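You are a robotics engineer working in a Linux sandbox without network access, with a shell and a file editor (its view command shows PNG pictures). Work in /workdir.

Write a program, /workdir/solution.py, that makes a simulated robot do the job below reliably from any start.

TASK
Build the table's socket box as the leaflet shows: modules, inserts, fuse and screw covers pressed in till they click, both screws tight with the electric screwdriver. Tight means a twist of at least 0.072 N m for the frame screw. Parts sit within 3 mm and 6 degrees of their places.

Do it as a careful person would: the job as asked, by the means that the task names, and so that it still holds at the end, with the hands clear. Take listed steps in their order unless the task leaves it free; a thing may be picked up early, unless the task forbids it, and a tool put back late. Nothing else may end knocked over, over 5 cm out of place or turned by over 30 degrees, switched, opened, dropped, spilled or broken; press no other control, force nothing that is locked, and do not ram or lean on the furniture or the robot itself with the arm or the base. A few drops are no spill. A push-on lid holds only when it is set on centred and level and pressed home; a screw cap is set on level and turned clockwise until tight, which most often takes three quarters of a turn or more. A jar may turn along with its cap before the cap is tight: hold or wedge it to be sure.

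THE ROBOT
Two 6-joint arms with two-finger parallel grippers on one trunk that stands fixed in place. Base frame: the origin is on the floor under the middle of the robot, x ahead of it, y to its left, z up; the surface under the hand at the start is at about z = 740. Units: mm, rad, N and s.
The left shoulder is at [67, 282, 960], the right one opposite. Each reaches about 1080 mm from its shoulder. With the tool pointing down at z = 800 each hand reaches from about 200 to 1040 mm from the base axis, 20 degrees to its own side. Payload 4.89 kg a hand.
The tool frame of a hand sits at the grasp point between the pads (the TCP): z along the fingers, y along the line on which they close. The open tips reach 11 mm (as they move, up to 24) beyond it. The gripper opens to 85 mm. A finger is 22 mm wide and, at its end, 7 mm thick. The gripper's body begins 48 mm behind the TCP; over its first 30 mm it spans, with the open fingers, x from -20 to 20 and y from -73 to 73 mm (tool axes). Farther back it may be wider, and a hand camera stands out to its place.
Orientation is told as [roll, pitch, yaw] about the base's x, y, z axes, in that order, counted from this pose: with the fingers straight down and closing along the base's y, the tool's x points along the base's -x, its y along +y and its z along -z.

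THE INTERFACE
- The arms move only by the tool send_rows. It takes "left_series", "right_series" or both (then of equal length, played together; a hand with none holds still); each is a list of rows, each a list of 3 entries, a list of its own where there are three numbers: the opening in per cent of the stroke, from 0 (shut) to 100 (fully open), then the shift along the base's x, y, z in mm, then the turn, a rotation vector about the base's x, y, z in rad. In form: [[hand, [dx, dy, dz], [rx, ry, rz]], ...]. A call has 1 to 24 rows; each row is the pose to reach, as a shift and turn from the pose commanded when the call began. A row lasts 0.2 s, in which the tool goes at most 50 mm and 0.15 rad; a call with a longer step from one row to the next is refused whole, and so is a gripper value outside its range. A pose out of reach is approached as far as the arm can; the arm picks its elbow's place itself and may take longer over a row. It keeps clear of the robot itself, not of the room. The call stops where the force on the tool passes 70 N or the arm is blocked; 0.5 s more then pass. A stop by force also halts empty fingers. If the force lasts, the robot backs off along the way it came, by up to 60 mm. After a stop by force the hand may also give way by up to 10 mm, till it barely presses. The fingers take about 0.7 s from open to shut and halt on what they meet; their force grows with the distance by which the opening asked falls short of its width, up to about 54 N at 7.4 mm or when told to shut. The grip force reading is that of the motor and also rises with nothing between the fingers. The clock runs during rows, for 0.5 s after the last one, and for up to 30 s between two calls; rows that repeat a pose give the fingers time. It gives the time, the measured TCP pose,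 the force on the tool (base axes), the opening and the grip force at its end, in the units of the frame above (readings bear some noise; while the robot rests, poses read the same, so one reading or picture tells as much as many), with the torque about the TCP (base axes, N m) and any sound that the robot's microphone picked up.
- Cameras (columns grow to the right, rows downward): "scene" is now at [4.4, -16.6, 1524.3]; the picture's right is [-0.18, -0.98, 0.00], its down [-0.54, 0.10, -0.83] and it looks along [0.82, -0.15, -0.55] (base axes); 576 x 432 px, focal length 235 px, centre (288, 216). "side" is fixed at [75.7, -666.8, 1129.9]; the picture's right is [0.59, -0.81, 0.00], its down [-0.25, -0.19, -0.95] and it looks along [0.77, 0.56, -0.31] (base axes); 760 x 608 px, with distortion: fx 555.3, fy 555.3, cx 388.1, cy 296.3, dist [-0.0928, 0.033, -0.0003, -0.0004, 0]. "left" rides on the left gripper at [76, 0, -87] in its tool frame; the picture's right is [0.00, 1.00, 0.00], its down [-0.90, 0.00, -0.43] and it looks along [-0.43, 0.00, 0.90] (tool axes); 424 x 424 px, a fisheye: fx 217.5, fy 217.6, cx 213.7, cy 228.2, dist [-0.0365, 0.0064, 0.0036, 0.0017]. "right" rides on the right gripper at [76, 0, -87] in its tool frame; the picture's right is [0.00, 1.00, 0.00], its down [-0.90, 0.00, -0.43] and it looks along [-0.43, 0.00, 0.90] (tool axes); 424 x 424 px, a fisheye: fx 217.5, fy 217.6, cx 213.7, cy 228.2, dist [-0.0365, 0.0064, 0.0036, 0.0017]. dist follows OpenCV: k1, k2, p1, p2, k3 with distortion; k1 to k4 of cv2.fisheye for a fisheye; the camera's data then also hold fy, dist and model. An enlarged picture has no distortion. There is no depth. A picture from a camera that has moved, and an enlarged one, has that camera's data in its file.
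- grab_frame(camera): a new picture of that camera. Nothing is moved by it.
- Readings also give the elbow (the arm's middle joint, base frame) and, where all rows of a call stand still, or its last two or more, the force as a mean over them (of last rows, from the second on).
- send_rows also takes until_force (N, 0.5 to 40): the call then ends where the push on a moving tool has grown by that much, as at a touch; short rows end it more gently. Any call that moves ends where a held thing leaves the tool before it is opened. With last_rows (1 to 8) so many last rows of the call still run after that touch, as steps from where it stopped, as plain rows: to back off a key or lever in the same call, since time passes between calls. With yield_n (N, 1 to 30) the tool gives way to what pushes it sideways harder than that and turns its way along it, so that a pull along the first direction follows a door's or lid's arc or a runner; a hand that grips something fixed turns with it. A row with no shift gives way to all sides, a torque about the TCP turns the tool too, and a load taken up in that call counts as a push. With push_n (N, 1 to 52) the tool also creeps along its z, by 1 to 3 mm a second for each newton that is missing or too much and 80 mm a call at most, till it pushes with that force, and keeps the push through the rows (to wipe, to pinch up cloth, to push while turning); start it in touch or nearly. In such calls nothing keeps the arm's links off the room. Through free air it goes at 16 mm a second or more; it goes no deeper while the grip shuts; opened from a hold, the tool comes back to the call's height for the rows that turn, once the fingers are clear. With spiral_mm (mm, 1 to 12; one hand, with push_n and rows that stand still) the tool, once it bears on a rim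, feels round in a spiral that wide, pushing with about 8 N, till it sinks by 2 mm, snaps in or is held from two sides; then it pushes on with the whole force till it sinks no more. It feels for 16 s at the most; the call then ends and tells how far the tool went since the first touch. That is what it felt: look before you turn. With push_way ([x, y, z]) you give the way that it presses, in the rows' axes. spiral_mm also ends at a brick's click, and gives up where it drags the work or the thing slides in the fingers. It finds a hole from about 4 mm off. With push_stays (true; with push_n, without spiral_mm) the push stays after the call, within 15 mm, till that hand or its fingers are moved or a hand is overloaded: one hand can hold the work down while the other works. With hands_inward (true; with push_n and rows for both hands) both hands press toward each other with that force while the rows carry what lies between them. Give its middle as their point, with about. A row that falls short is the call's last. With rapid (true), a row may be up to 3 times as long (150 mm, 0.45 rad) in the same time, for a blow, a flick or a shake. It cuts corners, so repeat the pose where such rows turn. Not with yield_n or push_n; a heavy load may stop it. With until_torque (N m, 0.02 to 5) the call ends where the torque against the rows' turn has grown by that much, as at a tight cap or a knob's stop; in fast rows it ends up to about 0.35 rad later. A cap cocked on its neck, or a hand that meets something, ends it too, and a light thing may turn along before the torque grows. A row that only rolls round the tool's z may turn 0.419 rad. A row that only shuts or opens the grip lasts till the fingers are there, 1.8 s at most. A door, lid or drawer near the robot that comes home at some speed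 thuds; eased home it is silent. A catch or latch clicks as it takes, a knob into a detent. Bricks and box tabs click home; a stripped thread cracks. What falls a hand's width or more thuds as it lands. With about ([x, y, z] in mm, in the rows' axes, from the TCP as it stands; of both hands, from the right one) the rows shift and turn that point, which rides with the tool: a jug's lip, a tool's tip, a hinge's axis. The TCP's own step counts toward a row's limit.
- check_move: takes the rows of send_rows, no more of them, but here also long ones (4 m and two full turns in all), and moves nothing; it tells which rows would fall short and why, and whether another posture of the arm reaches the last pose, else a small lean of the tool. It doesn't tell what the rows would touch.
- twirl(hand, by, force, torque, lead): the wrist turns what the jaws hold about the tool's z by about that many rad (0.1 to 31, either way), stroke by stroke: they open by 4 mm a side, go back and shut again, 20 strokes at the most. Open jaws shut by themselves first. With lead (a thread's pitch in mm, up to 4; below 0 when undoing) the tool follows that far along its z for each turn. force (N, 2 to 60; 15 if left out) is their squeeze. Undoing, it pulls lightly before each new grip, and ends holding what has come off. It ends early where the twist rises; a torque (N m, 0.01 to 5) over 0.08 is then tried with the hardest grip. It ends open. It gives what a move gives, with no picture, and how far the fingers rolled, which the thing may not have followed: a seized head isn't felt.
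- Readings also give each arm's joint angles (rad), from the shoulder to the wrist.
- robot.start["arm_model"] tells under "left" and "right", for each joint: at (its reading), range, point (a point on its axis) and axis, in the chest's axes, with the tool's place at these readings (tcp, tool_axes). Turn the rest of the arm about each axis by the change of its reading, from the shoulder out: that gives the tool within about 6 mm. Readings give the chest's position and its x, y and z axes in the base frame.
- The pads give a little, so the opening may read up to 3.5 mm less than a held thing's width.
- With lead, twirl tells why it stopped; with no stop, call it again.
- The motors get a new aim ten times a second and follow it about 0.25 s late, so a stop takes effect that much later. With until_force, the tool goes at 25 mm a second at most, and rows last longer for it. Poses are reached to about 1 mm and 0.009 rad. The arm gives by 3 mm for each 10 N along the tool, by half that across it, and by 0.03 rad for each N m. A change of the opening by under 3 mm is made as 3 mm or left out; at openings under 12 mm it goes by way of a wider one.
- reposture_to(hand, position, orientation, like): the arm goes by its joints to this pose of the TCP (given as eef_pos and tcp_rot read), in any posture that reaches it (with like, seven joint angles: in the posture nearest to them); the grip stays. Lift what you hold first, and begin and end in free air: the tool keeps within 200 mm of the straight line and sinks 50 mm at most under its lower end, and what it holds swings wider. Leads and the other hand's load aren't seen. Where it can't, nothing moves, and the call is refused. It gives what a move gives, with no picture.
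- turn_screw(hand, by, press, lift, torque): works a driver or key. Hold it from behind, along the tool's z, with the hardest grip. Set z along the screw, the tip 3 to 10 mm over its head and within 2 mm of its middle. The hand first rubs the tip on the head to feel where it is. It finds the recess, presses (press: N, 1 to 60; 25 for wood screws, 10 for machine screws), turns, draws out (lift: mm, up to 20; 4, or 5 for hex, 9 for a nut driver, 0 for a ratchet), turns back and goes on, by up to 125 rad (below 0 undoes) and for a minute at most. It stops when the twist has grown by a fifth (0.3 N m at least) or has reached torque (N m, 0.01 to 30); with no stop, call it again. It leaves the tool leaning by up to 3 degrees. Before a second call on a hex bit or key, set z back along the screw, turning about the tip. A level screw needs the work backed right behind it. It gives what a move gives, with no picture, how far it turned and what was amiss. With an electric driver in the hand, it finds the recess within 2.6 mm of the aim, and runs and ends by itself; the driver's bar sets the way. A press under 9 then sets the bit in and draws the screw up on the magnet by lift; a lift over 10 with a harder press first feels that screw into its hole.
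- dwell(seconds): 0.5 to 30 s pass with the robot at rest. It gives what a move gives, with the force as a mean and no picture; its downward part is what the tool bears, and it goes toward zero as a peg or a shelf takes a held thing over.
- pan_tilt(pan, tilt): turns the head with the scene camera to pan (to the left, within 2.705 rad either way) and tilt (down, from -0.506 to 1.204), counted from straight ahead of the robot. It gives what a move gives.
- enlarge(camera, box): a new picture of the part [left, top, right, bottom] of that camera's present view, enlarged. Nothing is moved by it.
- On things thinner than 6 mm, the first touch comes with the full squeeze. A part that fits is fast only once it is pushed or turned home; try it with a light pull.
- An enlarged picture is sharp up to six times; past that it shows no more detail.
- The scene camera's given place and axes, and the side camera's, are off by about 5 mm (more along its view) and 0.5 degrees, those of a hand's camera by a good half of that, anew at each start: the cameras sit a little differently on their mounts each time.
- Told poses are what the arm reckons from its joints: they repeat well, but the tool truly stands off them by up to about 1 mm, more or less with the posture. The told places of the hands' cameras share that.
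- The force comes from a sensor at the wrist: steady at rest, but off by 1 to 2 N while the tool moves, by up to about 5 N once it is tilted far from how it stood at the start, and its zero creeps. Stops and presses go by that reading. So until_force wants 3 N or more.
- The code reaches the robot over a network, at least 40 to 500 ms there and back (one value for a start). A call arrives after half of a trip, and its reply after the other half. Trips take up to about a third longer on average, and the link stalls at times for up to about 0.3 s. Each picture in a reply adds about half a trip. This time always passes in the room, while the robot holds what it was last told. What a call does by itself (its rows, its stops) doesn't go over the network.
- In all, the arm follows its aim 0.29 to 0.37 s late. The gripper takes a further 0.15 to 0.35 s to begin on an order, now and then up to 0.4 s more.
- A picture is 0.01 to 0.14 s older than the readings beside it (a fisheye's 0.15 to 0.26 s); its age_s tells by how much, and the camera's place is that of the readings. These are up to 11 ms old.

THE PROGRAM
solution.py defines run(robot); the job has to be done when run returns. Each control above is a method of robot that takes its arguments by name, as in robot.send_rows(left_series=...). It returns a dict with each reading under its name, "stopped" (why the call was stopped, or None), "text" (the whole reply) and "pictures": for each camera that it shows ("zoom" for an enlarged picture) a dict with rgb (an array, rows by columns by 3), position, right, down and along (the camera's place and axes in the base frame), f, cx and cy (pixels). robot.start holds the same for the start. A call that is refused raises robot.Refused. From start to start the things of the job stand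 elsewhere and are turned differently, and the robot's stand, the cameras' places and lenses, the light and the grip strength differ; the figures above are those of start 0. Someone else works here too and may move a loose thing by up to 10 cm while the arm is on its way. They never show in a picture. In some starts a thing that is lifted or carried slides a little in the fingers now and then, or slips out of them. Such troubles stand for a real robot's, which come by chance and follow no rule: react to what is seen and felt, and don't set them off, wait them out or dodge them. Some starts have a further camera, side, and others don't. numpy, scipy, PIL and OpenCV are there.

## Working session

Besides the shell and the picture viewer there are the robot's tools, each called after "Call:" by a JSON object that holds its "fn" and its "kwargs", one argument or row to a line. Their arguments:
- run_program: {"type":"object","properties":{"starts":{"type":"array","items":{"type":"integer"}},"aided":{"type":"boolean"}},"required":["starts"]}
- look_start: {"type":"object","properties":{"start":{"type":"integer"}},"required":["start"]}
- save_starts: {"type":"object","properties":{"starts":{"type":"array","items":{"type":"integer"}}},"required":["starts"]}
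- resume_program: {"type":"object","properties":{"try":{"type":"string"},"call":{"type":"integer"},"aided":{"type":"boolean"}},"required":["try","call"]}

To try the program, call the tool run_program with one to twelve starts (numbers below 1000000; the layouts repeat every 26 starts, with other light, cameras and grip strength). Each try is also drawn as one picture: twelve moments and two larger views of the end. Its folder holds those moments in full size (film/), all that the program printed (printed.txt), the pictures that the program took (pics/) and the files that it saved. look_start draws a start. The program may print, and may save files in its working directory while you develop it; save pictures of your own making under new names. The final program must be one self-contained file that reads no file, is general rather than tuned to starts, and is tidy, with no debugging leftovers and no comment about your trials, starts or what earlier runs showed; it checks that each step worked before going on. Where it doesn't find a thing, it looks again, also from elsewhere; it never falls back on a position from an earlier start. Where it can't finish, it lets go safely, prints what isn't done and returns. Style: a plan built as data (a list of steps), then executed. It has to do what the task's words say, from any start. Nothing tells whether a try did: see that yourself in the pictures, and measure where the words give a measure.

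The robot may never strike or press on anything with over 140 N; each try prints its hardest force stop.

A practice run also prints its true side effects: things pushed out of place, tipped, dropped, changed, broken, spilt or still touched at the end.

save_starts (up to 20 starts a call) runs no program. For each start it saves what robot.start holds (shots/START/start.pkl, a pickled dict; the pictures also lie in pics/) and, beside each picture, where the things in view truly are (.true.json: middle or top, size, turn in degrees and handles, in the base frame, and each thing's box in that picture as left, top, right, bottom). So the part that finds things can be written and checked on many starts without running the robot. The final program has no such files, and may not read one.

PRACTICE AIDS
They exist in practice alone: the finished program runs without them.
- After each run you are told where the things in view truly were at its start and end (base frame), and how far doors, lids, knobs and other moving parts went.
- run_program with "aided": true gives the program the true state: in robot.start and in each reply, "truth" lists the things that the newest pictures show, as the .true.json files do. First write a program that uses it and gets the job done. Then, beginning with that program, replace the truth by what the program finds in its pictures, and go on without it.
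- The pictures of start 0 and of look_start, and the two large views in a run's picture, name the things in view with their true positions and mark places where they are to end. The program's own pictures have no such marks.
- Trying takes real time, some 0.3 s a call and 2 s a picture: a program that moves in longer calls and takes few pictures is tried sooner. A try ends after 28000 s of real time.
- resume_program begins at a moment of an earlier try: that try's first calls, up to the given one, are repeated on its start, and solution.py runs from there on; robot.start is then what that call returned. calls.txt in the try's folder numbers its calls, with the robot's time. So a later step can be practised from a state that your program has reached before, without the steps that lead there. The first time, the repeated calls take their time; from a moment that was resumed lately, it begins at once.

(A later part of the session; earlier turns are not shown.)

Call:
{"fn": "run_program", "kwargs": {
  "starts": [86,87,88,89,90,91,92,93,94,95,96,97],
  "aided": true
}}

```text
start 86: the program ran to its end; ended at 1848 s after 900 calls; force stops 0; side effects: none; picture: runs/075_start86/film.png
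truly, at the start (base frame, mm): socket box housing middle [782.0, 17.0, 760.0], turned 78.0 degrees; power inlet middle [735.0, -316.0, 753.0], turned 14.0 degrees; cable grommet middle [910.0, -397.0, 753.0], turned -100.0 degrees; trim frame middle [655.0, 40.0, 745.0], turned -85.0 degrees; switch module middle [852.0, 258.0, 763.0], turned -145.0 degrees; mains module middle [693.0, 500.0, 762.0], turned 21.0 degrees; mains module middle [870.0, 498.0, 762.0], turned 80.0 degrees; charger module middle [799.0, 396.0, 762.0], turned 11.0 degrees; grey jack carrier middle [925.0, 311.0, 762.0], turned -89.0 degrees; beige jack carrier middle [748.0, 273.0, 762.0], turned -45.0 degrees; blue network insert middle [886.0, -103.0, 747.0], turned -162.0 degrees; yellow network insert middle [760.0, -422.0, 747.0], turned 97.0 degrees; purple video insert middle [674.0, -425.0, 747.0], turned -173.0 degrees; green audio insert middle [769.0, -265.0, 747.0], turned 12.0 degrees; fuse carrier middle [977.0, -184.0, 746.0], turned -165.0 degrees; screw cover middle [758.0, -218.0, 745.0], turned -6.0 degrees
truly, at the end (base frame, mm): socket box housing middle [773.0, 17.0, 760.0], turned 78.0 degrees; power inlet middle [737.0, -152.0, 767.0], turned -102.0 degrees; cable grommet middle [808.0, 187.0, 767.0], turned 78.0 degrees; trim frame middle [772.0, 17.0, 785.0], turned -102.0 degrees; switch module middle [747.0, -103.0, 772.0], turned 78.0 degrees; mains module middle [757.0, -55.0, 770.0], turned -102.0 degrees; mains module middle [768.0, -7.0, 770.0], turned -102.0 degrees; charger module middle [778.0, 41.0, 770.0], turned -102.0 degrees; grey jack carrier middle [788.0, 89.0, 770.0], turned 78.0 degrees; beige jack carrier middle [798.0, 137.0, 770.0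], turned 78.0 degrees; blue network insert middle [786.0, 79.0, 782.0], turned -102.0 degrees; yellow network insert middle [790.0, 99.0, 782.0], turned -103.0 degrees; purple video insert middle [796.0, 127.0, 782.0], turned -102.0 degrees; green audio insert middle [800.0, 147.0, 782.0], turned 78.0 degrees; fuse carrier middle [750.0, -92.0, 784.0], turned 176.0 degrees; screw cover middle [804.0, 168.0, 797.0], turned -67.0 degrees
ALL DONE

start 87: the program ran to its end; ended at 2361 s after 1100 calls; force stops 0; side effects: none; picture: runs/075_start87/film.png
truly, at the start (base frame, mm): socket box housing middle [830.0, 100.0, 760.0], turned -90.0 degrees; power inlet middle [900.0, -25.0, 753.0], turned 106.0 degrees; cable grommet middle [683.0, -248.0, 753.0], turned -3.0 degrees; trim frame middle [710.0, 100.0, 745.0], turned -90.0 degrees; switch module middle [766.0, 374.0, 763.0], turned 75.0 degrees; mains module middle [945.0, 163.0, 762.0], turned 178.0 degrees; mains module middle [1033.0, 467.0, 762.0], turned 101.0 degrees; charger module middle [931.0, 34.0, 762.0], turned 171.0 degrees; grey jack carrier middle [672.0, 426.0, 762.0], turned 96.0 degrees; beige jack carrier middle [665.0, 342.0, 762.0], turned -14.0 degrees; blue network insert middle [691.0, -322.0, 747.0], turned -101.0 degrees; yellow network insert middle [754.0, -224.0, 747.0], turned -178.0 degrees; purple video insert middle [680.0, -127.0, 747.0], turned 170.0 degrees; green audio insert middle [875.0, -320.0, 747.0], turned 24.0 degrees; fuse carrier middle [643.0, -174.0, 746.0], turned -149.0 degrees; frame screw middle [624.0, -226.0, 743.0], turned 157.0 degrees
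truly, at the end (base frame, mm): socket box housing middle [830.0, 99.0, 760.0], turned -90.0 degrees; power inlet middle [831.0, 272.0, 767.0], turned 90.0 degrees; cable grommet middle [829.0, -74.0, 767.0], turned -90.0 degrees; trim frame middle [830.0, 99.0, 785.0], turned -90.0 degrees; switch module middle [830.0, 221.0, 771.0], turned -90.0 degrees; mains module middle [830.0, 172.0, 770.0], turned 90.0 degrees; mains module middle [830.0, 123.0, 770.0], turned 90.0 degrees; charger module middle [830.0, 74.0, 770.0], turned 90.0 degrees; grey jack carrier middle [829.0, 25.0, 770.0], turned -90.0 degrees; beige jack carrier middle [829.0, -24.0, 770.0], turned -90.0 degrees; blue network insert middle [829.0, 36.0, 782.0], turned 89.0 degrees; yellow network insert middle [829.0, 15.0, 782.0], turned -90.0 degrees; purple video insert middle [829.0, -13.0, 782.0], turned 89.0 degrees; green audio insert middle [829.0, -34.0, 782.0], turned -91.0 degrees; fuse carrier middle [830.0, 210.0, 784.0], turned 75.0 degrees; frame screw middle [830.0, 254.0, 785.0], turned 43.0 degrees
fit in the switch: the left arm did not get through (stopped in row 18 (left hand): the held thing left the tool; the commanded pose is now the measured one)
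fit carrier the grey carrier: the left arm did not get through (stopped in row 6 (left hand): the held thing left the tool; the commanded pose is now the measured one)
fit carrier the grey carrier: the blue insert is not where it was
put in the screw 2: the right arm did not get through (stopped in row 4 (right hand): the force on the tool changed by as much as was asked; the commanded pose now lies on the row's line, as far along as the tool got)
ALL DONE

start 88: the program did not end by itself; ended at 723 s after 329 calls; force stops 0; side effects: tbox purple is still touched; picture: runs/075_start88/film.png
truly, at the start (base frame, mm): socket box housing middle [868.0, -61.0, 760.0], turned -107.0 degrees; power inlet middle [677.0, -366.0, 753.0], turned 74.0 degrees; cable grommet middle [765.0, -387.0, 753.0], turned -14.0 degrees; trim frame middle [710.0, -50.0, 745.0], turned -90.0 degrees; switch module middle [676.0, 417.0, 763.0], turned 154.0 degrees; mains module middle [797.0, 247.0, 762.0], turned 100.0 degrees; mains module middle [840.0, 403.0, 762.0], turned -117.0 degrees; charger module middle [876.0, 285.0, 762.0], turned 56.0 degrees; grey jack carrier middle [678.0, 284.0, 762.0], turned 29.0 degrees; beige jack carrier middle [823.0, 168.0, 762.0], turned -112.0 degrees; blue network insert middle [756.0, -457.0, 747.0], turned 135.0 degrees; yellow network insert middle [764.0, -91.0, 747.0], turned 80.0 degrees; purple video insert middle [688.0, -295.0, 747.0], turned -53.0 degrees; green audio insert middle [681.0, -463.0, 747.0], turned 9.0 degrees; fuse carrier middle [862.0, -438.0, 746.0], turned 128.0 degrees; frame screw middle [722.0, -353.0, 744.0], turned 41.0 degrees
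truly, at the end (base frame, mm): socket box housing middle [868.0, -61.0, 760.0], turned -107.0 degrees; power inlet middle [919.0, 105.0, 767.0], turned 73.0 degrees; cable grommet middle [818.0, -227.0, 767.0], turned -107.0 degrees; trim frame middle [710.0, -50.0, 745.0], turned -90.0 degrees; switch module middle [904.0, 56.0, 771.0], turned -107.0 degrees; mains module middle [889.0, 9.0, 770.0], turned 73.0 degrees; mains module middle [875.0, -38.0, 770.0], turned -107.0 degrees; charger module middle [861.0, -84.0, 770.0], turned 73.0 degrees; grey jack carrier middle [847.0, -131.0, 770.0], turned -107.0 degrees; beige jack carrier middle [823.0, 168.0, 762.0], turned -112.0 degrees; blue network insert middle [734.0, 201.0, 753.0], turned 179.0 degrees; yellow network insert middle [764.0, -91.0, 747.0], turned 80.0 degrees; purple video insert middle [688.0, -295.0, 757.0], turned -7.0 degrees; green audio insert middle [681.0, -463.0, 747.0], turned 9.0 degrees; fuse carrier middle [862.0, -438.0, 746.0], turned 128.0 degrees; frame screw middle [722.0, -353.0, 744.0], turned 41.0 degrees

start 89: the program ran to its end; ended at 1634 s after 825 calls; force stops 0; side effects: none; picture: runs/075_start89/film.png
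truly, at the start (base frame, mm): socket box housing middle [831.0, 51.0, 760.0], turned -92.0 degrees; power inlet middle [995.0, -2.0, 753.0], turned -53.0 degrees; cable grommet middle [662.0, -221.0, 753.0], turned 67.0 degrees; trim frame middle [675.0, 171.0, 745.0], turned 89.0 degrees; switch module middle [965.0, 292.0, 763.0], turned 137.0 degrees; mains module middle [834.0, 276.0, 762.0], turned 95.0 degrees; mains module middle [998.0, 188.0, 762.0], turned 70.0 degrees; charger module middle [927.0, 488.0, 762.0], turned -50.0 degrees; grey jack carrier middle [739.0, 447.0, 762.0], turned -51.0 degrees; beige jack carrier middle [851.0, 367.0, 762.0], turned -85.0 degrees; blue network insert middle [822.0, -369.0, 747.0], turned 34.0 degrees; yellow network insert middle [922.0, -121.0, 747.0], turned -80.0 degrees; purple video insert middle [772.0, -269.0, 747.0], turned 21.0 degrees; green audio insert middle [722.0, -71.0, 747.0], turned -39.0 degrees; fuse carrier middle [744.0, -329.0, 746.0], turned -92.0 degrees; frame screw middle [627.0, -117.0, 744.0], turned -164.0 degrees
truly, at the end (base frame, mm): socket box housing middle [830.0, 51.0, 760.0], turned -92.0 degrees; power inlet middle [837.0, 224.0, 767.0], turned 88.0 degrees; cable grommet middle [824.0, -123.0, 767.0], turned -92.0 degrees; trim frame middle [831.0, 51.0, 785.0], turned 88.0 degrees; switch module middle [834.0, 173.0, 771.0], turned -92.0 degrees; mains module middle [831.0, 75.0, 770.0], turned 88.0 degrees; mains module middle [833.0, 124.0, 770.0], turned 88.0 degrees; charger module middle [829.0, 26.0, 770.0], turned -92.0 degrees; grey jack carrier middle [828.0, -23.0, 770.0], turned -92.0 degrees; beige jack carrier middle [826.0, -72.0, 770.0], turned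 -92.0 degrees; blue network insert middle [828.0, -12.0, 782.0], turned 89.0 degrees; yellow network insert middle [827.0, -33.0, 782.0], turned 86.0 degrees; purple video insert middle [826.0, -61.0, 782.0], turned -94.0 degrees; green audio insert middle [826.0, -82.0, 782.0], turned -90.0 degrees; fuse carrier middle [834.0, 162.0, 784.0], turned -153.0 degrees; frame screw middle [825.0, -104.0, 785.0], turned 88.0 degrees
ALL DONE

start 90: the program ran to its end; ended at 2334 s after 1052 calls; force stops 0; side effects: none; picture: runs/075_start90/film.png
truly, at the start (base frame, mm): socket box housing middle [838.0, 79.0, 760.0], turned -88.0 degrees; power inlet middle [647.0, -462.0, 753.0], turned -84.0 degrees; cable grommet middle [997.0, -358.0, 753.0], turned -169.0 degrees; trim frame middle [696.0, 136.0, 745.0], turned -92.0 degrees; switch module middle [742.0, 421.0, 763.0], turned -146.0 degrees; mains module middle [819.0, 404.0, 762.0], turned -94.0 degrees; mains module middle [952.0, 439.0, 762.0], turned 69.0 degrees; charger module middle [938.0, 98.0, 762.0], turned -132.0 degrees; grey jack carrier middle [651.0, 433.0, 762.0], turned 149.0 degrees; beige jack carrier middle [898.0, 322.0, 762.0], turned 93.0 degrees; blue network insert middle [899.0, -320.0, 747.0], turned -1.0 degrees; yellow network insert middle [735.0, -219.0, 747.0], turned -68.0 degrees; purple video insert middle [753.0, -142.0, 747.0], turned 173.0 degrees; green audio insert middle [734.0, -347.0, 747.0], turned -5.0 degrees; fuse carrier middle [664.0, -327.0, 746.0], turned -91.0 degrees; frame screw middle [775.0, 19.0, 744.0], turned -126.0 degrees
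truly, at the end (base frame, mm): socket box housing middle [838.0, 78.0, 760.0], turned -88.0 degrees; power inlet middle [832.0, 251.0, 767.0], turned 92.0 degrees; cable grommet middle [843.0, -95.0, 767.0], turned -88.0 degrees; trim frame middle [838.0, 79.0, 785.0], turned -88.0 degrees; switch module middle [834.0, 200.0, 771.0], turned -88.0 degrees; mains module middle [837.0, 102.0, 770.0], turned 92.0 degrees; mains module middle [836.0, 151.0, 770.0], turned -89.0 degrees; charger module middle [838.0, 53.0, 770.0], turned 92.0 degrees; grey jack carrier middle [840.0, 5.0, 770.0], turned -88.0 degrees; beige jack carrier middle [841.0, -44.0, 770.0], turned -88.0 degrees; blue network insert middle [840.0, 15.0, 782.0], turned -91.0 degrees; yellow network insert middle [840.0, -6.0, 782.0], turned -87.0 degrees; purple video insert middle [841.0, -34.0, 782.0], turned -88.0 degrees; green audio insert middle [842.0, -55.0, 782.0], turned -88.0 degrees; fuse carrier middle [835.0, 189.0, 784.0], turned -149.0 degrees; frame screw middle [842.0, -77.0, 785.0], turned 75.0 degrees
tighten the screw 2: the screw 2 does not tighten
ALL DONE

start 91: the program ran to its end; ended at 2149 s after 967 calls; force stops 0; side effects: none; picture: runs/075_start91/film.png
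truly, at the start (base frame, mm): socket box housing middle [836.0, 3.0, 760.0], turned -92.0 degrees; power inlet middle [655.0, -305.0, 753.0], turned 28.0 degrees; cable grommet middle [738.0, -291.0, 753.0], turned -125.0 degrees; trim frame middle [673.0, -5.0, 745.0], turned -86.0 degrees; switch module middle [671.0, 236.0, 763.0], turned -155.0 degrees; mains module middle [928.0, 268.0, 762.0], turned -30.0 degrees; mains module middle [1036.0, 366.0, 762.0], turned -56.0 degrees; charger module middle [867.0, 349.0, 762.0], turned -109.0 degrees; grey jack carrier middle [756.0, 373.0, 762.0], turned 19.0 degrees; beige jack carrier middle [925.0, 88.0, 762.0], turned -35.0 degrees; blue network insert middle [881.0, -321.0, 747.0], turned 97.0 degrees; yellow network insert middle [973.0, -351.0, 747.0], turned -51.0 degrees; purple video insert middle [943.0, -180.0, 747.0], turned 96.0 degrees; green audio insert middle [741.0, -232.0, 747.0], turned -52.0 degrees; fuse carrier middle [956.0, -30.0, 746.0], turned 4.0 degrees; frame screw middle [945.0, 20.0, 744.0], turned 123.0 degrees
truly, at the end (base frame, mm): socket box housing middle [835.0, 0.0, 760.0], turned -92.0 degrees; power inlet middle [842.0, 174.0, 767.0], turned 88.0 degrees; cable grommet middle [827.0, -173.0, 767.0], turned -92.0 degrees; trim frame middle [835.0, 1.0, 785.0], turned -92.0 degrees; switch module middle [840.0, 123.0, 771.0], turned -92.0 degrees; mains module middle [838.0, 74.0, 770.0], turned -92.0 degrees; mains module middle [836.0, 25.0, 770.0], turned -92.0 degrees; charger module middle [834.0, -24.0, 770.0], turned 88.0 degrees; grey jack carrier middle [832.0, -73.0, 770.0], turned -92.0 degrees; beige jack carrier middle [830.0, -122.0, 770.0], turned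 -93.0 degrees; blue network insert middle [832.0, -63.0, 782.0], turned -91.0 degrees; yellow network insert middle [831.0, -84.0, 782.0], turned -93.0 degrees; purple video insert middle [830.0, -112.0, 782.0], turned 86.0 degrees; green audio insert middle [829.0, -133.0, 782.0], turned -93.0 degrees; fuse carrier middle [840.0, 112.0, 784.0], turned -170.0 degrees; frame screw middle [842.0, 155.0, 785.0], turned 10.0 degrees
fit in the grommet: the grommet is not where it was
ALL DONE

start 92: the program ran to its end; ended at 2702 s after 1183 calls; force stops 0; side effects: none; picture: runs/075_start92/film.png
truly, at the start (base frame, mm): socket box housing middle [815.0, -22.0, 760.0], turned 91.0 degrees; power inlet middle [648.0, -281.0, 753.0], turned -176.0 degrees; cable grommet middle [643.0, -394.0, 753.0], turned 153.0 degrees; trim frame middle [731.0, -16.0, 745.0], turned -89.0 degrees; switch module middle [939.0, 121.0, 763.0], turned 86.0 degrees; mains module middle [782.0, 239.0, 762.0], turned 102.0 degrees; mains module middle [878.0, 367.0, 762.0], turned 45.0 degrees; charger module middle [712.0, 442.0, 762.0], turned -115.0 degrees; grey jack carrier middle [853.0, 267.0, 762.0], turned 21.0 degrees; beige jack carrier middle [765.0, 366.0, 762.0], turned -110.0 degrees; blue network insert middle [901.0, -424.0, 747.0], turned 54.0 degrees; yellow network insert middle [879.0, 52.0, 747.0], turned -144.0 degrees; purple video insert middle [948.0, -77.0, 747.0], turned -130.0 degrees; green audio insert middle [880.0, -102.0, 747.0], turned -132.0 degrees; fuse carrier middle [651.0, -158.0, 746.0], turned 29.0 degrees; frame screw middle [642.0, -117.0, 743.0], turned -145.0 degrees
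truly, at the end (base frame, mm): socket box housing middle [814.0, -21.0, 760.0], turned 91.0 degrees; power inlet middle [818.0, -194.0, 767.0], turned -89.0 degrees; cable grommet middle [809.0, 153.0, 767.0], turned 91.0 degrees; trim frame middle [814.0, -20.0, 785.0], turned -89.0 degrees; switch module middle [817.0, -143.0, 771.0], turned 91.0 degrees; mains module middle [815.0, -94.0, 770.0], turned -89.0 degrees; mains module middle [814.0, -45.0, 770.0], turned -89.0 degrees; charger module middle [813.0, 4.0, 770.0], turned 91.0 degrees; grey jack carrier middle [812.0, 53.0, 770.0], turned 91.0 degrees; beige jack carrier middle [811.0, 102.0, 770.0], turned 91.0 degrees; blue network insert middle [812.0, 42.0, 782.0], turned 93.0 degrees; yellow network insert middle [812.0, 63.0, 782.0], turned 90.0 degrees; purple video insert middle [811.0, 91.0, 782.0], turned 91.0 degrees; green audio insert middle [811.0, 112.0, 782.0], turned 91.0 degrees; fuse carrier middle [816.0, -132.0, 785.0], turned 151.0 degrees; frame screw middle [817.0, -176.0, 785.0], turned 68.0 degrees
fit carrier the beige carrier: the fingers did not get down to the purple insert
fit carrier the beige carrier: the left arm did not get through (stopped in row 14 (left hand): the held thing left the tool; the commanded pose is now the measured one)
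fit carrier the beige carrier: the purple insert is not where it was
fit in the green insert: the fingers did not get down to the green insert
ALL DONE

start 93: the program ran to its end; ended at 2166 s after 877 calls; force stops 0; side effects: none; picture: runs/075_start93/film.png
truly, at the start (base frame, mm): socket box housing middle [812.0, 65.0, 760.0], turned 91.0 degrees; power inlet middle [645.0, 38.0, 753.0], turned 109.0 degrees; cable grommet middle [728.0, -328.0, 753.0], turned 150.0 degrees; trim frame middle [731.0, 39.0, 745.0], turned -91.0 degrees; switch module middle [946.0, 483.0, 763.0], turned 102.0 degrees; mains module middle [920.0, 213.0, 762.0], turned -165.0 degrees; mains module middle [921.0, 356.0, 762.0], turned 6.0 degrees; charger module middle [842.0, 387.0, 762.0], turned -12.0 degrees; grey jack carrier middle [731.0, 455.0, 762.0], turned 103.0 degrees; beige jack carrier middle [747.0, 304.0, 762.0], turned 5.0 degrees; blue network insert middle [685.0, -188.0, 747.0], turned 44.0 degrees; yellow network insert middle [931.0, 2.0, 747.0], turned 18.0 degrees; purple video insert middle [902.0, -55.0, 747.0], turned 54.0 degrees; green audio insert middle [732.0, -235.0, 747.0], turned 158.0 degrees; fuse carrier middle [877.0, -379.0, 746.0], turned -52.0 degrees; frame screw middle [867.0, -462.0, 743.0], turned -119.0 degrees
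truly, at the end (base frame, mm): socket box housing middle [806.0, 64.0, 760.0], turned 92.0 degrees; power inlet middle [812.0, -110.0, 767.0], turned -88.0 degrees; cable grommet middle [800.0, 237.0, 767.0], turned 92.0 degrees; trim frame middle [806.0, 63.0, 785.0], turned -88.0 degrees; switch module middle [810.0, -59.0, 771.0], turned 92.0 degrees; mains module middle [809.0, -10.0, 770.0], turned 92.0 degrees; mains module middle [807.0, 39.0, 770.0], turned -88.0 degrees; charger module middle [806.0, 88.0, 770.0], turned -88.0 degrees; grey jack carrier middle [804.0, 137.0, 770.0], turned 92.0 degrees; beige jack carrier middle [802.0, 186.0, 770.0], turned 92.0 degrees; blue network insert middle [804.0, 127.0, 782.0], turned 92.0 degrees; yellow network insert middle [804.0, 148.0, 782.0], turned 92.0 degrees; purple video insert middle [803.0, 176.0, 782.0], turned 90.0 degrees; green audio insert middle [802.0, 197.0, 782.0], turned -88.0 degrees; fuse carrier middle [810.0, -48.0, 784.0], turned 167.0 degrees; frame screw middle [811.0, -91.0, 785.0], turned 138.0 degrees
ALL DONE

start 94: the program ran to its end; ended at 1865 s after 897 calls; force stops 0; side effects: none; picture: runs/075_start94/film.png
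truly, at the start (base frame, mm): socket box housing middle [843.0, -102.0, 760.0], turned -86.0 degrees; power inlet middle [763.0, -486.0, 753.0], turned -158.0 degrees; cable grommet middle [942.0, -210.0, 753.0], turned 34.0 degrees; trim frame middle [716.0, -77.0, 745.0], turned -90.0 degrees; switch module middle [756.0, 157.0, 763.0], turned 3.0 degrees; mains module middle [945.0, 123.0, 762.0], turned -150.0 degrees; mains module middle [1000.0, -73.0, 762.0], turned 65.0 degrees; charger module middle [682.0, 280.0, 762.0], turned -159.0 degrees; grey jack carrier middle [770.0, 313.0, 762.0], turned -140.0 degrees; beige jack carrier middle [845.0, 156.0, 762.0], turned -143.0 degrees; blue network insert middle [653.0, -171.0, 747.0], turned 46.0 degrees; yellow network insert middle [832.0, -562.0, 747.0], turned 144.0 degrees; purple video insert middle [700.0, -288.0, 747.0], turned 148.0 degrees; green audio insert middle [767.0, -389.0, 747.0], turned -81.0 degrees; fuse carrier middle [697.0, -532.0, 746.0], turned 153.0 degrees; frame screw middle [696.0, -452.0, 744.0], turned 159.0 degrees
truly, at the end (base frame, mm): socket box housing middle [840.0, -103.0, 760.0], turned -87.0 degrees; power inlet middle [831.0, 70.0, 767.0], turned 93.0 degrees; cable grommet middle [850.0, -276.0, 767.0], turned -87.0 degrees; trim frame middle [840.0, -103.0, 785.0], turned -87.0 degrees; switch module middle [834.0, 19.0, 771.0], turned -87.0 degrees; mains module middle [836.0, -30.0, 770.0], turned 93.0 degrees; mains module middle [839.0, -79.0, 770.0], turned 93.0 degrees; charger module middle [841.0, -128.0, 770.0], turned 93.0 degrees; grey jack carrier middle [844.0, -176.0, 770.0], turned -87.0 degrees; beige jack carrier middle [847.0, -225.0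, 770.0], turned -87.0 degrees; blue network insert middle [843.0, -166.0, 782.0], turned -86.0 degrees; yellow network insert middle [844.0, -187.0, 782.0], turned -88.0 degrees; purple video insert middle [846.0, -215.0, 782.0], turned 93.0 degrees; green audio insert middle [847.0, -236.0, 782.0], turned -87.0 degrees; fuse carrier middle [834.0, 8.0, 784.0], turned -147.0 degrees; frame screw middle [832.0, 52.0, 785.0], turned 35.0 degrees
fit in the switch: the switch is not where it was
ALL DONE

start 95: the program ran to its end; ended at 2026 s after 984 calls; force stops 0; side effects: none; picture: runs/075_start95/film.png
truly, at the start (base frame, mm): socket box housing middle [830.0, 100.0, 760.0], turned -90.0 degrees; power inlet middle [697.0, -154.0, 753.0], turned -53.0 degrees; cable grommet middle [970.0, 19.0, 753.0], turned 56.0 degrees; trim frame middle [712.0, 193.0, 745.0], turned -104.0 degrees; switch module middle [787.0, 443.0, 763.0], turned 17.0 degrees; mains module middle [949.0, 516.0, 762.0], turned -19.0 degrees; mains module middle [678.0, 517.0, 762.0], turned -98.0 degrees; charger module middle [963.0, 143.0, 762.0], turned -160.0 degrees; grey jack carrier middle [917.0, 367.0, 762.0], turned -40.0 degrees; beige jack carrier middle [939.0, 282.0, 762.0], turned -114.0 degrees; blue network insert middle [757.0, -318.0, 747.0], turned 149.0 degrees; yellow network insert middle [969.0, -296.0, 747.0], turned 165.0 degrees; purple video insert middle [716.0, -56.0, 747.0], turned -87.0 degrees; green audio insert middle [724.0, -270.0, 747.0], turned 54.0 degrees; fuse carrier middle [632.0, -259.0, 746.0], turned 81.0 degrees; screw cover middle [720.0, -412.0, 745.0], turned -39.0 degrees
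truly, at the end (base frame, mm): socket box housing middle [824.0, 101.0, 760.0], turned -89.0 degrees; power inlet middle [820.0, 274.0, 767.0], turned 91.0 degrees; cable grommet middle [827.0, -73.0, 767.0], turned -89.0 degrees; trim frame middle [824.0, 100.0, 785.0], turned 91.0 degrees; switch module middle [821.0, 223.0, 771.0], turned -89.0 degrees; mains module middle [822.0, 174.0, 770.0], turned -89.0 degrees; mains module middle [823.0, 125.0, 770.0], turned 91.0 degrees; charger module middle [824.0, 76.0, 770.0], turned -89.0 degrees; grey jack carrier middle [825.0, 27.0, 770.0], turned -89.0 degrees; beige jack carrier middle [826.0, -22.0, 770.0], turned -89.0 degrees; blue network insert middle [825.0, 38.0, 782.0], turned -89.0 degrees; yellow network insert middle [825.0, 17.0, 782.0], turned -87.0 degrees; purple video insert middle [826.0, -11.0, 782.0], turned 92.0 degrees; green audio insert middle [827.0, -32.0, 782.0], turned -90.0 degrees; fuse carrier middle [821.0, 212.0, 784.0], turned -149.0 degrees; screw cover middle [827.0, -55.0, 797.0], turned 58.0 degrees
fit in the cover 2: the cover 2 does not go in
ALL DONE

start 96: the program ran to its end; ended at 2369 s after 1055 calls; force stops 0; side effects: none; picture: runs/075_start96/film.png
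truly, at the start (base frame, mm): socket box housing middle [831.0, 27.0, 760.0], turned -89.0 degrees; power inlet middle [900.0, -47.0, 753.0], turned 119.0 degrees; cable grommet middle [758.0, -413.0, 753.0], turned 166.0 degrees; trim frame middle [730.0, 41.0, 745.0], turned -93.0 degrees; switch module middle [825.0, 383.0, 763.0], turned 78.0 degrees; mains module middle [802.0, 293.0, 762.0], turned -61.0 degrees; mains module middle [689.0, 515.0, 762.0], turned 45.0 degrees; charger module middle [955.0, 123.0, 762.0], turned -166.0 degrees; grey jack carrier middle [666.0, 347.0, 762.0], turned -21.0 degrees; beige jack carrier middle [1002.0, 507.0, 762.0], turned 160.0 degrees; blue network insert middle [711.0, -301.0, 747.0], turned -34.0 degrees; yellow network insert middle [815.0, -427.0, 747.0], turned 174.0 degrees; purple video insert middle [742.0, -182.0, 747.0], turned -107.0 degrees; green audio insert middle [645.0, -246.0, 747.0], turned -39.0 degrees; fuse carrier middle [880.0, -307.0, 746.0], turned -120.0 degrees; frame screw middle [935.0, 54.0, 743.0], turned 171.0 degrees
truly, at the end (base frame, mm): socket box housing middle [826.0, 23.0, 760.0], turned -90.0 degrees; power inlet middle [827.0, 197.0, 767.0], turned 90.0 degrees; cable grommet middle [825.0, -150.0, 767.0], turned -90.0 degrees; trim frame middle [826.0, 24.0, 785.0], turned -90.0 degrees; switch module middle [827.0, 146.0, 771.0], turned -90.0 degrees; mains module middle [826.0, 48.0, 770.0], turned -90.0 degrees; mains module middle [826.0, 97.0, 770.0], turned -90.0 degrees; charger module middle [826.0, -1.0, 770.0], turned 90.0 degrees; grey jack carrier middle [825.0, -50.0, 770.0], turned -90.0 degrees; beige jack carrier middle [825.0, -99.0, 770.0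], turned -91.0 degrees; blue network insert middle [825.0, -40.0, 782.0], turned -89.0 degrees; yellow network insert middle [825.0, -61.0, 782.0], turned -90.0 degrees; purple video insert middle [825.0, -89.0, 782.0], turned -91.0 degrees; green audio insert middle [825.0, -110.0, 782.0], turned -92.0 degrees; fuse carrier middle [827.0, 135.0, 784.0], turned -132.0 degrees; frame screw middle [825.0, -132.0, 785.0], turned 42.0 degrees
fit in the cover 2: the cover 2 does not go in
fit in the cover 2: the cover 2 does not go in
fit in the cover 2: the cover 2 does not go in
ALL DONE

start 97: the program ran to its end; ended at 1991 s after 961 calls; force stops 0; side effects: none; picture: runs/075_start97/film.png
truly, at the start (base frame, mm): socket box housing middle [796.0, 80.0, 760.0], turned -90.0 degrees; power inlet middle [939.0, -51.0, 753.0], turned -70.0 degrees; cable grommet middle [885.0, 0.0, 753.0], turned 143.0 degrees; trim frame middle [690.0, 36.0, 745.0], turned -80.0 degrees; switch module middle [923.0, 214.0, 763.0], turned 64.0 degrees; mains module middle [807.0, 350.0, 762.0], turned 39.0 degrees; mains module middle [934.0, 549.0, 762.0], turned -67.0 degrees; charger module middle [834.0, 426.0, 762.0], turned 88.0 degrees; grey jack carrier middle [727.0, 389.0, 762.0], turned 144.0 degrees; beige jack carrier middle [1018.0, 379.0, 762.0], turned 50.0 degrees; blue network insert middle [778.0, -468.0, 747.0], turned 70.0 degrees; yellow network insert middle [680.0, -376.0, 747.0], turned 139.0 degrees; purple video insert middle [775.0, -212.0, 747.0], turned 115.0 degrees; green audio insert middle [704.0, -295.0, 747.0], turned 130.0 degrees; fuse carrier middle [705.0, -247.0, 746.0], turned 79.0 degrees; frame screw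 middle [634.0, -236.0, 744.0], turned -145.0 degrees
truly, at the end (base frame, mm): socket box housing middle [794.0, 84.0, 760.0], turned -90.0 degrees; power inlet middle [793.0, 258.0, 767.0], turned 90.0 degrees; cable grommet middle [796.0, -89.0, 767.0], turned -90.0 degrees; trim frame middle [794.0, 85.0, 785.0], turned -90.0 degrees; switch module middle [794.0, 207.0, 771.0], turned -90.0 degrees; mains module middle [794.0, 109.0, 770.0], turned -90.0 degrees; mains module middle [794.0, 158.0, 770.0], turned -90.0 degrees; charger module middle [795.0, 60.0, 770.0], turned -90.0 degrees; grey jack carrier middle [795.0, 11.0, 770.0], turned -90.0 degrees; beige jack carrier middle [795.0, -38.0, 770.0], turned -90.0 degrees; blue network insert middle [795.0, 21.0, 782.0], turned 91.0 degrees; yellow network insert middle [795.0, 0.0, 782.0], turned -90.0 degrees; purple video insert middle [795.0, -28.0, 782.0], turned 91.0 degrees; green audio insert middle [795.0, -49.0, 782.0], turned -91.0 degrees; fuse carrier middle [794.0, 196.0, 784.0], turned -75.0 degrees; frame screw middle [793.0, 239.0, 785.0], turned 48.0 degrees
fit in the cover 2: the cover 2 does not go in
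ALL DONE
```

```bash
cd /workdir; ls runs/075_start88; cat runs/075_start88/printed.txt | tail; grep -v '^      ' runs/075_start88/trace.txt | tail -20; tail -5 runs/075_start88/calls.txt | cut -c1-400
```

```text
calls.txt
ck120.pkl
ck150.pkl
ck178.pkl
ck205.pkl
ck313.pkl
ck34.pkl
ck64.pkl
ck90.pkl
d000.jpg
d000.pkl
d001.jpg
d001.pkl
d002.jpg
d002.pkl
d003.jpg
d003.pkl
d004.jpg
d004.pkl
d005.jpg
d005.pkl
d006.jpg
d006.pkl
d007.jpg
d007.pkl
d008.jpg
d008.pkl
d009.jpg
d009.pkl
d010.jpg
d010.pkl
d011.jpg
d011.pkl
d012.jpg
d012.pkl
d013.jpg
d013.pkl
d014.jpg
d014.pkl
d015.jpg
d015.pkl
d016.jpg
d016.pkl
d017.jpg
d017.pkl
d018.jpg
d018.pkl
d019.jpg
d019.pkl
d020.jpg
d020.pkl
d021.jpg
d021.pkl
d022.jpg
d022.pkl
d023.jpg
d023.pkl
d024.jpg
d024.pkl
d025.jpg
d025.pkl
d026.jpg
d026.pkl
d027.jpg
d027.pkl
d028.jpg
d028.pkl
d029.jpg
d029.pkl
d030.jpg
d030.pkl
d031.jpg
d031.pkl
d032.jpg
d032.pkl
d033.jpg
d033.pkl
d034.jpg
d034.pkl
d035.jpg
d035.pkl
d036.jpg
d036.pkl
d037.jpg
d037.pkl
d038.jpg
d038.pkl
d039.jpg
d039.pkl
d040.jpg
d040.pkl
d041.jpg
d041.pkl
d042.jpg
d042.pkl
d043.jpg
d043.pkl
d044.jpg
d044.pkl
d045.jpg
d045.pkl
d046.jpg
d046.pkl
d047.jpg
d047.pkl
d048.jpg
d048.pkl
d049.jpg
d049.pkl
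d050.jpg
d050.pkl
d051.jpg
d051.pkl
d052.jpg
d052.pkl
d053.jpg
d053.pkl
film
film.png
pics
printed.txt
solution.py
trace.txt
  nip left w17 stands 4.10 face 0.5
  #46 held 0.88 [-0.7  0.3 -0.3] -1.4 true-est [0.5 0.5 0.1] tilt 1/1
  set down True 0.5
  #47 inspect grey carrier 0.88 lead 5.0 [-0.3  0.7 -1.6] true-est [0.8 0.3 1.6] tilt 0/0
grey carrier: r w45 -15>-15 c0.4
  #48 confirm grey carrier 0.82 [ 0.7  0.4 -0.9]
  take: touched None floor 28.5 force [ 1. -1.  1.]
  take: width 44.7 force [ 1. -0.  1.] seat [-0.4 -0.7 -0.3]
  #49 held 0.72 [-0.3 -0.2 -0.5] 0.6 true-est [ 0.1 -0.5  0.8] tilt 0/1
  #50 confirm housing 0.90 [-0.   1.3 -0.5]
  line up [ 0.89  0.92 -0.75] 0.013
  in: touched True sunk 12.3 of 26.2 force [ 1. -0.  1.] 
  press right lean 0: first 19.7, at 40 N -0.4 [-9. -4. 38.] heard: snap
ck 313 8 fit carrier the beige carrier
  #51 inspect beige carrier 0.91 lead 5.0 [ 0.7  2.4 -0.5] true-est [-0.2 -1.6  0.5] tilt 0/0
  #52 inspect purple insert 0.91 lead 5.0 [ 0.9 -0.4 -0.8] true-est [ 0.4 -0.3  0.3] tilt 90/90
purple insert: r w17 60>-30 c2.4
  #53 confirm purple insert 0.82 [ 0.5 -0.7  0.4]
  take: touched -0.2 floor 1.1 force [ 2. -1.  0.]
  take: width 17.2 force [ 2. -0. -0.] seat [0.1 0.1 0.2]
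325 717.5 s send_rows
326 719.0 s send_rows
327 720.1 s send_rows
328 721.4 s send_rows
329 722.8 s send_rows
```

```bash
cd /workdir; for s in 95 96 97; do echo "== $s"; grep -v '^      ' runs/075_start$s/trace.txt | sed -n '/20 fit in the cover 1/,$p' | cut -c1-230; done
```

```text
== 95
ck 847 20 fit in the cover 1
  #137 inspect cover 1 0.98 lead 10.0 [-0.1 -0.   0.3] true-est [ 1.2 -1.3 -0.3] tilt 0/0
cover 1: r w16 0>0 c0.5
  #138 confirm cover 1 0.87 [ 0.4 -0.5  0.7]
  take: touched 0.0 floor 3.5 force [ 0. -1.  1.]
  take: width 16.1 force [ 0. -1.  1.] seat [-0.3 -0.  -0.4]
  #139 held 0.72 [-0.2 -0.  -0.2] -0.0 true-est [ -3.4   0.4 -19.2] tilt 0/0
  #140 confirm housing 0.73 [-2.1  0.1  0.9]
  base 0.74 [ 0.5  0.2 -0. ]
  line up [-3.9   0.47  2.36] 0.009
  #141 held 0.65 [ 0.1 -0.   0. ] 0.0 true-est [  0.6   0.7 -21.7] tilt 0/0
  #142 confirm housing 0.80 [-1.3 -0.3  0.8]
  base 0.77 [ 0.2  0.2 -0. ]
  line up [ 0.09  0.55 -0.46] 0.008
  in: touched True sunk -0.1 of 4.6 force [ 1. -1.  1.] 
  push 0: sunk -0.1 moved [0. 0. 0.]  
  push 3: sunk 3.6 moved [ 0.4  0.4 -3.7]  it sank and bears again, or i heard: snap
  press right lean 0: first -0.2, at 20 N -0.6 [-5. -3. 21.] 
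ck 880 21 fit in the cover 2
  #143 inspect cover 2 0.98 lead 10.0 [ 1.  -1.4  0.8] 
cover 2: l w16 0>0 c0.6
  #144 confirm cover 2 0.91 [-0.5  0.1  0.3]
  take: touched -0.7 floor 3.1 force [-1. -0.  2.]
  take: width 16.1 force [-1. -0. -0.] seat [-0.8 -0.1  0.1]
  #145 held 0.75 [-0.7 -0.  -0.5] -0.0 
  #146 confirm housing 0.78 [ 2.9 -0.6 -1.7]
  base 0.64 [-0.3 -0.1  0. ]
  line up [ 1.28  0.54 -3.14] 0.007
  #147 held 0.71 [-0.  0. -0.] 0.0 
  #148 confirm housing 0.79 [-0.6  0.1 -1.8]
  base 0.71 [-0.5 -0.   0.1]
  line up [ 0.05  0.53 -0.24] 0.008
  in: touched True sunk -2.0 of 4.3 force [-1. -0.  2.] 
  push 0: sunk -2.0 moved [ 0.1 -0.1  0. ]  
  push 3: sunk 0.6 moved [-1.5  0.3 -2.7] it sank and bears again, or is 
  push 3: sunk 0.6 moved [-3.2  0.7  0. ] it sank and bears again, or is 
  push 6: sunk 0.3 moved [-4.6  0.2  0.3] it sank and bears again, or is 
  #149 held 0.62 [-0.  0.  0.] 0.0 
  set down True 0.1
  #150 inspect cover 2 0.98 lead 10.0 [ 0.7  0.1 -0.1] 
cover 2: l w16 0>0 c0.5
  #151 confirm cover 2 0.92 [ 0.  -0.3  0. ]
  take: touched -0.8 floor 3.8 force [-1. -0.  2.]
  take: width 15.5 force [-1. -1.  0.] seat [-0.5 -0.8 -0.3]
  #152 held 0.75 [-1.1  0.  -0.7] -0.0 
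  #153 confirm housing 0.79 [ 2.5 -1.2 -1.6]
  base 0.73 [-0.3 -0.1  0.1]
  line up [ 0.37 -0.24 -1.69] 0.009
  #154 held 0.82 [ 0.1 -0.  -0.1] -0.0 
  #155 confirm housing 0.81 [ 0.3 -0.1 -1.8]
  base 0.81 [-0.3 -0.   0.1]
  line up [ 0.35 -0.48  0.2 ] 0.003
  in: touched True sunk -1.1 of 5.1 force [-1. -1.  2.] 
  push 0: sunk -1.0 moved [ 0.1  0.  -0.1]  
  push 3: sunk 1.5 moved [-1.3 -1.3 -2.5] it sank and bears again, or is 
  push 3: sunk 1.6 moved [-1.6  0.9 -0.1] it sank and bears again, or is 
  push 6: sunk 1.6 moved [-0.1 -0.5  0. ] it sank and bears again, or is 
  push hard 20: sunk 1.9 [-5.9  0.3 19.5] 
  push hard 30: sunk 2.1 [-8.9  0.7 28.9] 
  push hard 40: sunk 4.2 [-12.2   1.4  39.1] heard: snap
  press left lean 0: first 1.2, at 20 N 0.9 [-6.  0. 20.] 
ck 984 end
== 96
ck 793 20 fit in the cover 1
  #134 inspect cover 1 0.98 lead 10.0 [ 2.2 -0.7  0.1] 
cover 1: l w16 15>15 c0.9
  #135 confirm cover 1 0.88 [-1.5 -0.9  0.3]
  take: touched -0.2 floor 3.0 force [ 1. -0.  1.]
  take: width 15.8 force [2. 1. 0.] seat [-0.3 -0.3  0.4]
  #136 held 0.82 [-0.  -0.  -0.1] 0.0 
  #137 confirm housing 0.85 [-1.9  0.6  1.3]
  base 0.73 [ 0.4  0.1 -0. ]
  line up [-1.67  0.44  3.18] 0.010
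  #138 held 0.83 [ 0.1 -0.  -0.1] 0.0 
  #139 confirm housing 0.84 [ 0.6 -0.5  1.1]
  base 0.69 [ 0.1  0.  -0. ]
  line up [-0.3   0.32  0.03] 0.009
  in: touched True sunk 0.1 of 4.5 force [-2.  1.  0.] 
  push 0: sunk 0.2 moved [ 0.2 -0.1 -0.1]  
  push 3: sunk 2.7 moved [-3.7  0.4 -2.5] it sank and bears again, or is 
  push hard 20: sunk 3.0 [-10.9   2.9  19. ] 
  push hard 30: sunk 4.8 [-13.7   3.9  29. ] heard: snap
  press left lean 0: first -0.9, at 20 N -1.3 [-6.  2. 20.] 
ck 830 21 fit in the cover 2
  #140 inspect cover 2 0.98 lead 10.0 [2.1 0.  0.7] 
cover 2: r w16 0>0 c0.5
  #141 confirm cover 2 0.91 [-0.3 -0.8  0.5]
  take: touched -0.5 floor 3.3 force [-2.  1. -0.]
  take: width 15.8 force [-1.  1. -1.] seat [-0.1  0.1 -0.6]
  #142 held 0.76 [-0.4 -0.1 -0.4] 0.0 true-est [  2.2  -1.3 -21.8] tilt 0/0
  #143 confirm housing 0.77 [-0.3  0.3 -1.8]
  base 0.60 [-0. -0.  0.]
  line up [ 2.43 -0.23 -3.11] 0.025
  #144 held 0.75 [ 0.   0.  -0.1] 0.0 true-est [  0.2  -0.6 -19.1] tilt 0/0
  #145 confirm housing 0.75 [ 3.7  0.  -1.8]
  base 0.62 [-0.4 -0.3  0. ]
  line up [ 0.28  0.13 -0.33] 0.019
  in: touched True sunk -2.1 of 4.3 force [-1.  1. -0.] 
  push 0: sunk -2.1 moved [0.1 0.1 0. ]  
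  push 3: sunk 0.3 moved [-2.2 -2.  -2.5]  it sank and bears again, or i 
  push 3: sunk 0.3 moved [ 0.9 -0.3 -0.1]  it sank and bears again, or i 
  push 6: sunk 0.1 moved [-2.8 -0.6  0.2]  it sank and bears again, or i 
  #146 held 0.67 [ 0.  0. -0.] 0.0 
  set down True 0.1
  #147 inspect cover 2 0.96 lead 10.0 [ 0.8 -0.2  0.8] 
cover 2: r w16 0>0 c0.5
  #148 confirm cover 2 0.90 [ 0.7 -0.7  0.4]
  take: touched -0.5 floor 3.2 force [-2.  0. -0.]
  take: width 15.5 force [-1.  1. -0.] seat [ 0.   0.7 -0.2]
  #149 held 0.78 [-0.2 -0.1 -0.3] 0.0 true-est [  1.2  -0.5 -21.1] tilt 0/0
  #150 confirm housing 0.78 [ 1.9  0.5 -2.1]
  base 0.57 [-0.1 -0.2  0. ]
  line up [ 1.75 -0.3  -2.36] 0.003
  #151 held 0.76 [ 0.  0. -0.] 0.0 true-est [ -0.8  -0.7 -18.7] tilt 0/0
  #152 confirm housing 0.71 [ 1.2  0.4 -2.4]
  base 0.47 [-0. -0.  0.]
  line up [ 0.22 -0.13 -0.54] 0.007
  in: touched True sunk -2.6 of 4.5 force [-3.  0. -0.] 
  push 0: sunk -2.6 moved [0.1 0.1 0. ]  
  push 3: sunk 0.1 moved [-1.5 -0.9 -2.7]  
  push 3: sunk -0.0 moved [-1.7 -3.8  0. ]  
  push 6: sunk 0.1 moved [1.7 0.9 0. ]  it sank and bears again, or i 
  #153 held 0.69 [ 0.1  0.  -0.1] 0.8 
  set down True -0.1
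  #154 inspect cover 2 0.98 lead 10.0 [ 1.2 -0.8  1. ] 
cover 2: r w16 0>0 c0.5
  #155 confirm cover 2 0.90 [-0.5  0.   0.3]
  take: touched -0.4 floor 3.1 force [-1.  1. -0.]
  take: width 15.5 force [-2.  1. -0.] seat [ 0.3  0.2 -0.1]
  #156 held 0.76 [-0.2 -0.  -0.2] -0.0 true-est [  2.4  -0.5 -20.2] tilt 0/0
  #157 confirm housing 0.75 [ 2.3  0.7 -2.2]
  base 0.57 [ 0.2 -0.1  0. ]
  line up [ 2.19  0.39 -1.65] 0.011
  #158 held 0.85 [ 0.1  0.  -0.1] 0.0 true-est [  1.   -0.4 -17.8] tilt 0/0
  #159 confirm housing 0.70 [ 1.6 -0.5 -2.3]
  base 0.63 [-0.   0.1  0. ]
  line up [0.99 0.   0.68] 0.011
  in: touched True sunk -2.3 of 4.9 force [-1.  1.  1.] 
  push 0: sunk -2.3 moved [0.1 0.1 0. ]  
  push 3: sunk 0.1 moved [-0.6  0.4 -2.4]  it sank and bears again, or i 
  push 3: sunk 0.0 moved [-0.8  1.6  0.1]  it sank and bears again, or i 
  push 6: sunk 0.3 moved [-1.2 -1.6 -0.3]  it sank and bears again, or i 
  #160 held 0.71 [ 0.   0.  -0.1] 0.0 
  set down True 0.2
  #161 inspect cover 2 0.98 lead 10.0 [ 1.4 -0.3  0.7] 
cover 2: r w16 0>0 c0.5
  #162 confirm cover 2 0.90 [-0.6 -0.2  0.3]
  take: touched -0.7 floor 3.1 force [-1.  1.  1.]
  take: width 15.5 force [-1.  0.  0.] seat [ 0.6 -0.1  0.1]
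  #163 held 0.77 [ 0.3 -0.1  0. ] 0.0 true-est [  0.5   0.3 -19.9] tilt 0/0
  #164 confirm housing 0.73 [ 3.4 -0.3 -1.4]
  base 0.63 [-0.4  0.6  0. ]
  line up [ 0.68  0.63 -0.59] 0.012
  in: touched True sunk 1.1 of 5.0 force [-2.  1.  1.] 
  push 0: sunk 1.2 moved [ 0.2  0.3 -0.1]  
  push 3: sunk 1.3 moved [-1.8 -1.4 -0.1]  it sank and bears again, or i 
  push 6: sunk 1.2 moved [-0.8 -0.3  0. ]  it sank and bears again, or i 
  push hard 20: sunk 1.4 [-4.1  2.5 19.2] 
  push hard 30: sunk 3.2 [-7.2  1.8 29.6] heard: snap
  press right lean 0: first 1.5, at 20 N 1.1 [-7. -1. 20.] 
ck 1055 end
== 97
ck 827 20 fit in the cover 1
  #136 inspect cover 1 0.98 lead 10.0 [0.9 0.2 0.2] 
cover 1: r w16 0>0 c0.5
  #137 confirm cover 1 0.88 [ 0.1 -0.1  0.4]
  take: touched -0.5 floor 3.2 force [-1. -1. -0.]
  take: width 15.9 force [-1. -1. -1.] seat [ 0.4  0.2 -0.2]
  #138 held 0.69 [-0.3 -0.1 -0.2] 0.0 
  #139 confirm housing 0.78 [ 0.7  0.5 -1.1]
  base 0.74 [-0.1  0.3  0. ]
  line up [-0.21  0.69 -1.52] 0.006
  #140 held 0.77 [ 0.   0.  -0.1] 0.0 
  #141 confirm housing 0.76 [-0.  -0.4 -0.4]
  base 0.82 [-0.2  0.2  0. ]
  line up [-0.37  0.56  0.36] 0.008
  in: touched True sunk 2.1 of 4.8 force [-0. -1. -0.] 
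  push hard 20: sunk 3.2 [-6.3 -3.2 20.2] heard: snap
  press right lean 0: first 0.1, at 20 N -0.3 [-6. -3. 20.] 
ck 859 21 fit in the cover 2
  #142 inspect cover 2 0.98 lead 10.0 [0.  1.4 0.3] 
cover 2: l w16 30>30 c1.4
  #143 confirm cover 2 0.98 [-0.1  0.   0.9]
  take: touched 0.6 floor 2.7 force [-0.  1.  1.]
  take: width 15.9 force [-0.  1.  0.] seat [-0.2  0.1  0.1]
  #144 held 0.90 [-0.1 -0.   0. ] -0.0 true-est [ -0.5  -0.9 -20.4] tilt 0/0
  #145 confirm housing 0.82 [-0.  -0.6 -0.9]
  base 0.86 [-0.1  0.   0. ]
  line up [-1.44 -0.86 -0.43] 0.006
  #146 held 0.90 [-0.  -0.   0.1] -0.0 true-est [  0.4   0.4 -20.1] tilt 0/0
  #147 confirm housing 0.83 [ 0.1 -0.2 -1.5]
  base 0.87 [-0.1  0.   0. ]
  line up [-0.34  0.24 -0.55] 0.005
  in: touched True sunk -0.0 of 4.0 force [0. 1. 1.] 
  push 0: sunk 0.0 moved [ 0.3 -0.1 -0.1]  
  push 3: sunk 0.1 moved [-4.4 -1.1  0. ] it sank and bears again, or is 
  push 6: sunk 0.1 moved [0.8 4.7 0. ]  
  #148 held 0.79 [-0.  -0.   0.1] -0.0 
  set down True 0.9
  #149 inspect cover 2 0.97 lead 10.0 [-0.5  0.9  0.4] 
cover 2: l w16 0>0 c0.5
  #150 confirm cover 2 0.86 [0.2 0.3 0.4]
  take: touched -0.3 floor 3.1 force [-1.  0.  1.]
  take: width 15.9 force [-1. -0. -0.] seat [ 0.5 -0.7  0.1]
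  #151 held 0.72 [ 0.2 -0.  -0. ] -0.0 true-est [  2.2  -0.5 -20.9] tilt 0/0
  #152 confirm housing 0.75 [-0.1  0.3 -1.1]
  base 0.72 [ 0.3 -0.   0.1]
  line up [ 1.81 -0.24 -1.2 ] 0.009
  #153 held 0.79 [ 0.1  0.  -0.1] -0.0 true-est [  1.1  -0.5 -19.3] tilt 0/0
  #154 confirm housing 0.76 [ 0.4 -0.1 -0.9]
  base 0.78 [0.2 0.  0.1]
  line up [ 0.74 -0.38  0.5 ] 0.008
  in: touched True sunk 1.2 of 4.8 force [-0.  0.  1.] 
  push 0: sunk 1.3 moved [ 0.  -0.1 -0.1]  
  push 3: sunk 1.5 moved [-2.5  0.3 -0.2] it sank and bears again, or is 
  push 6: sunk 1.3 moved [ 0.7 -0.9  0.2] it sank and bears again, or is 
  push hard 20: sunk 1.7 [-6.3  1.3 19.5] 
  push hard 30: sunk 2.9 [-11.8   1.9  30.3] heard: snap
  press left lean 0: first 1.1, at 20 N 0.7 [-3.  1. 20.] 
ck 961 end
```

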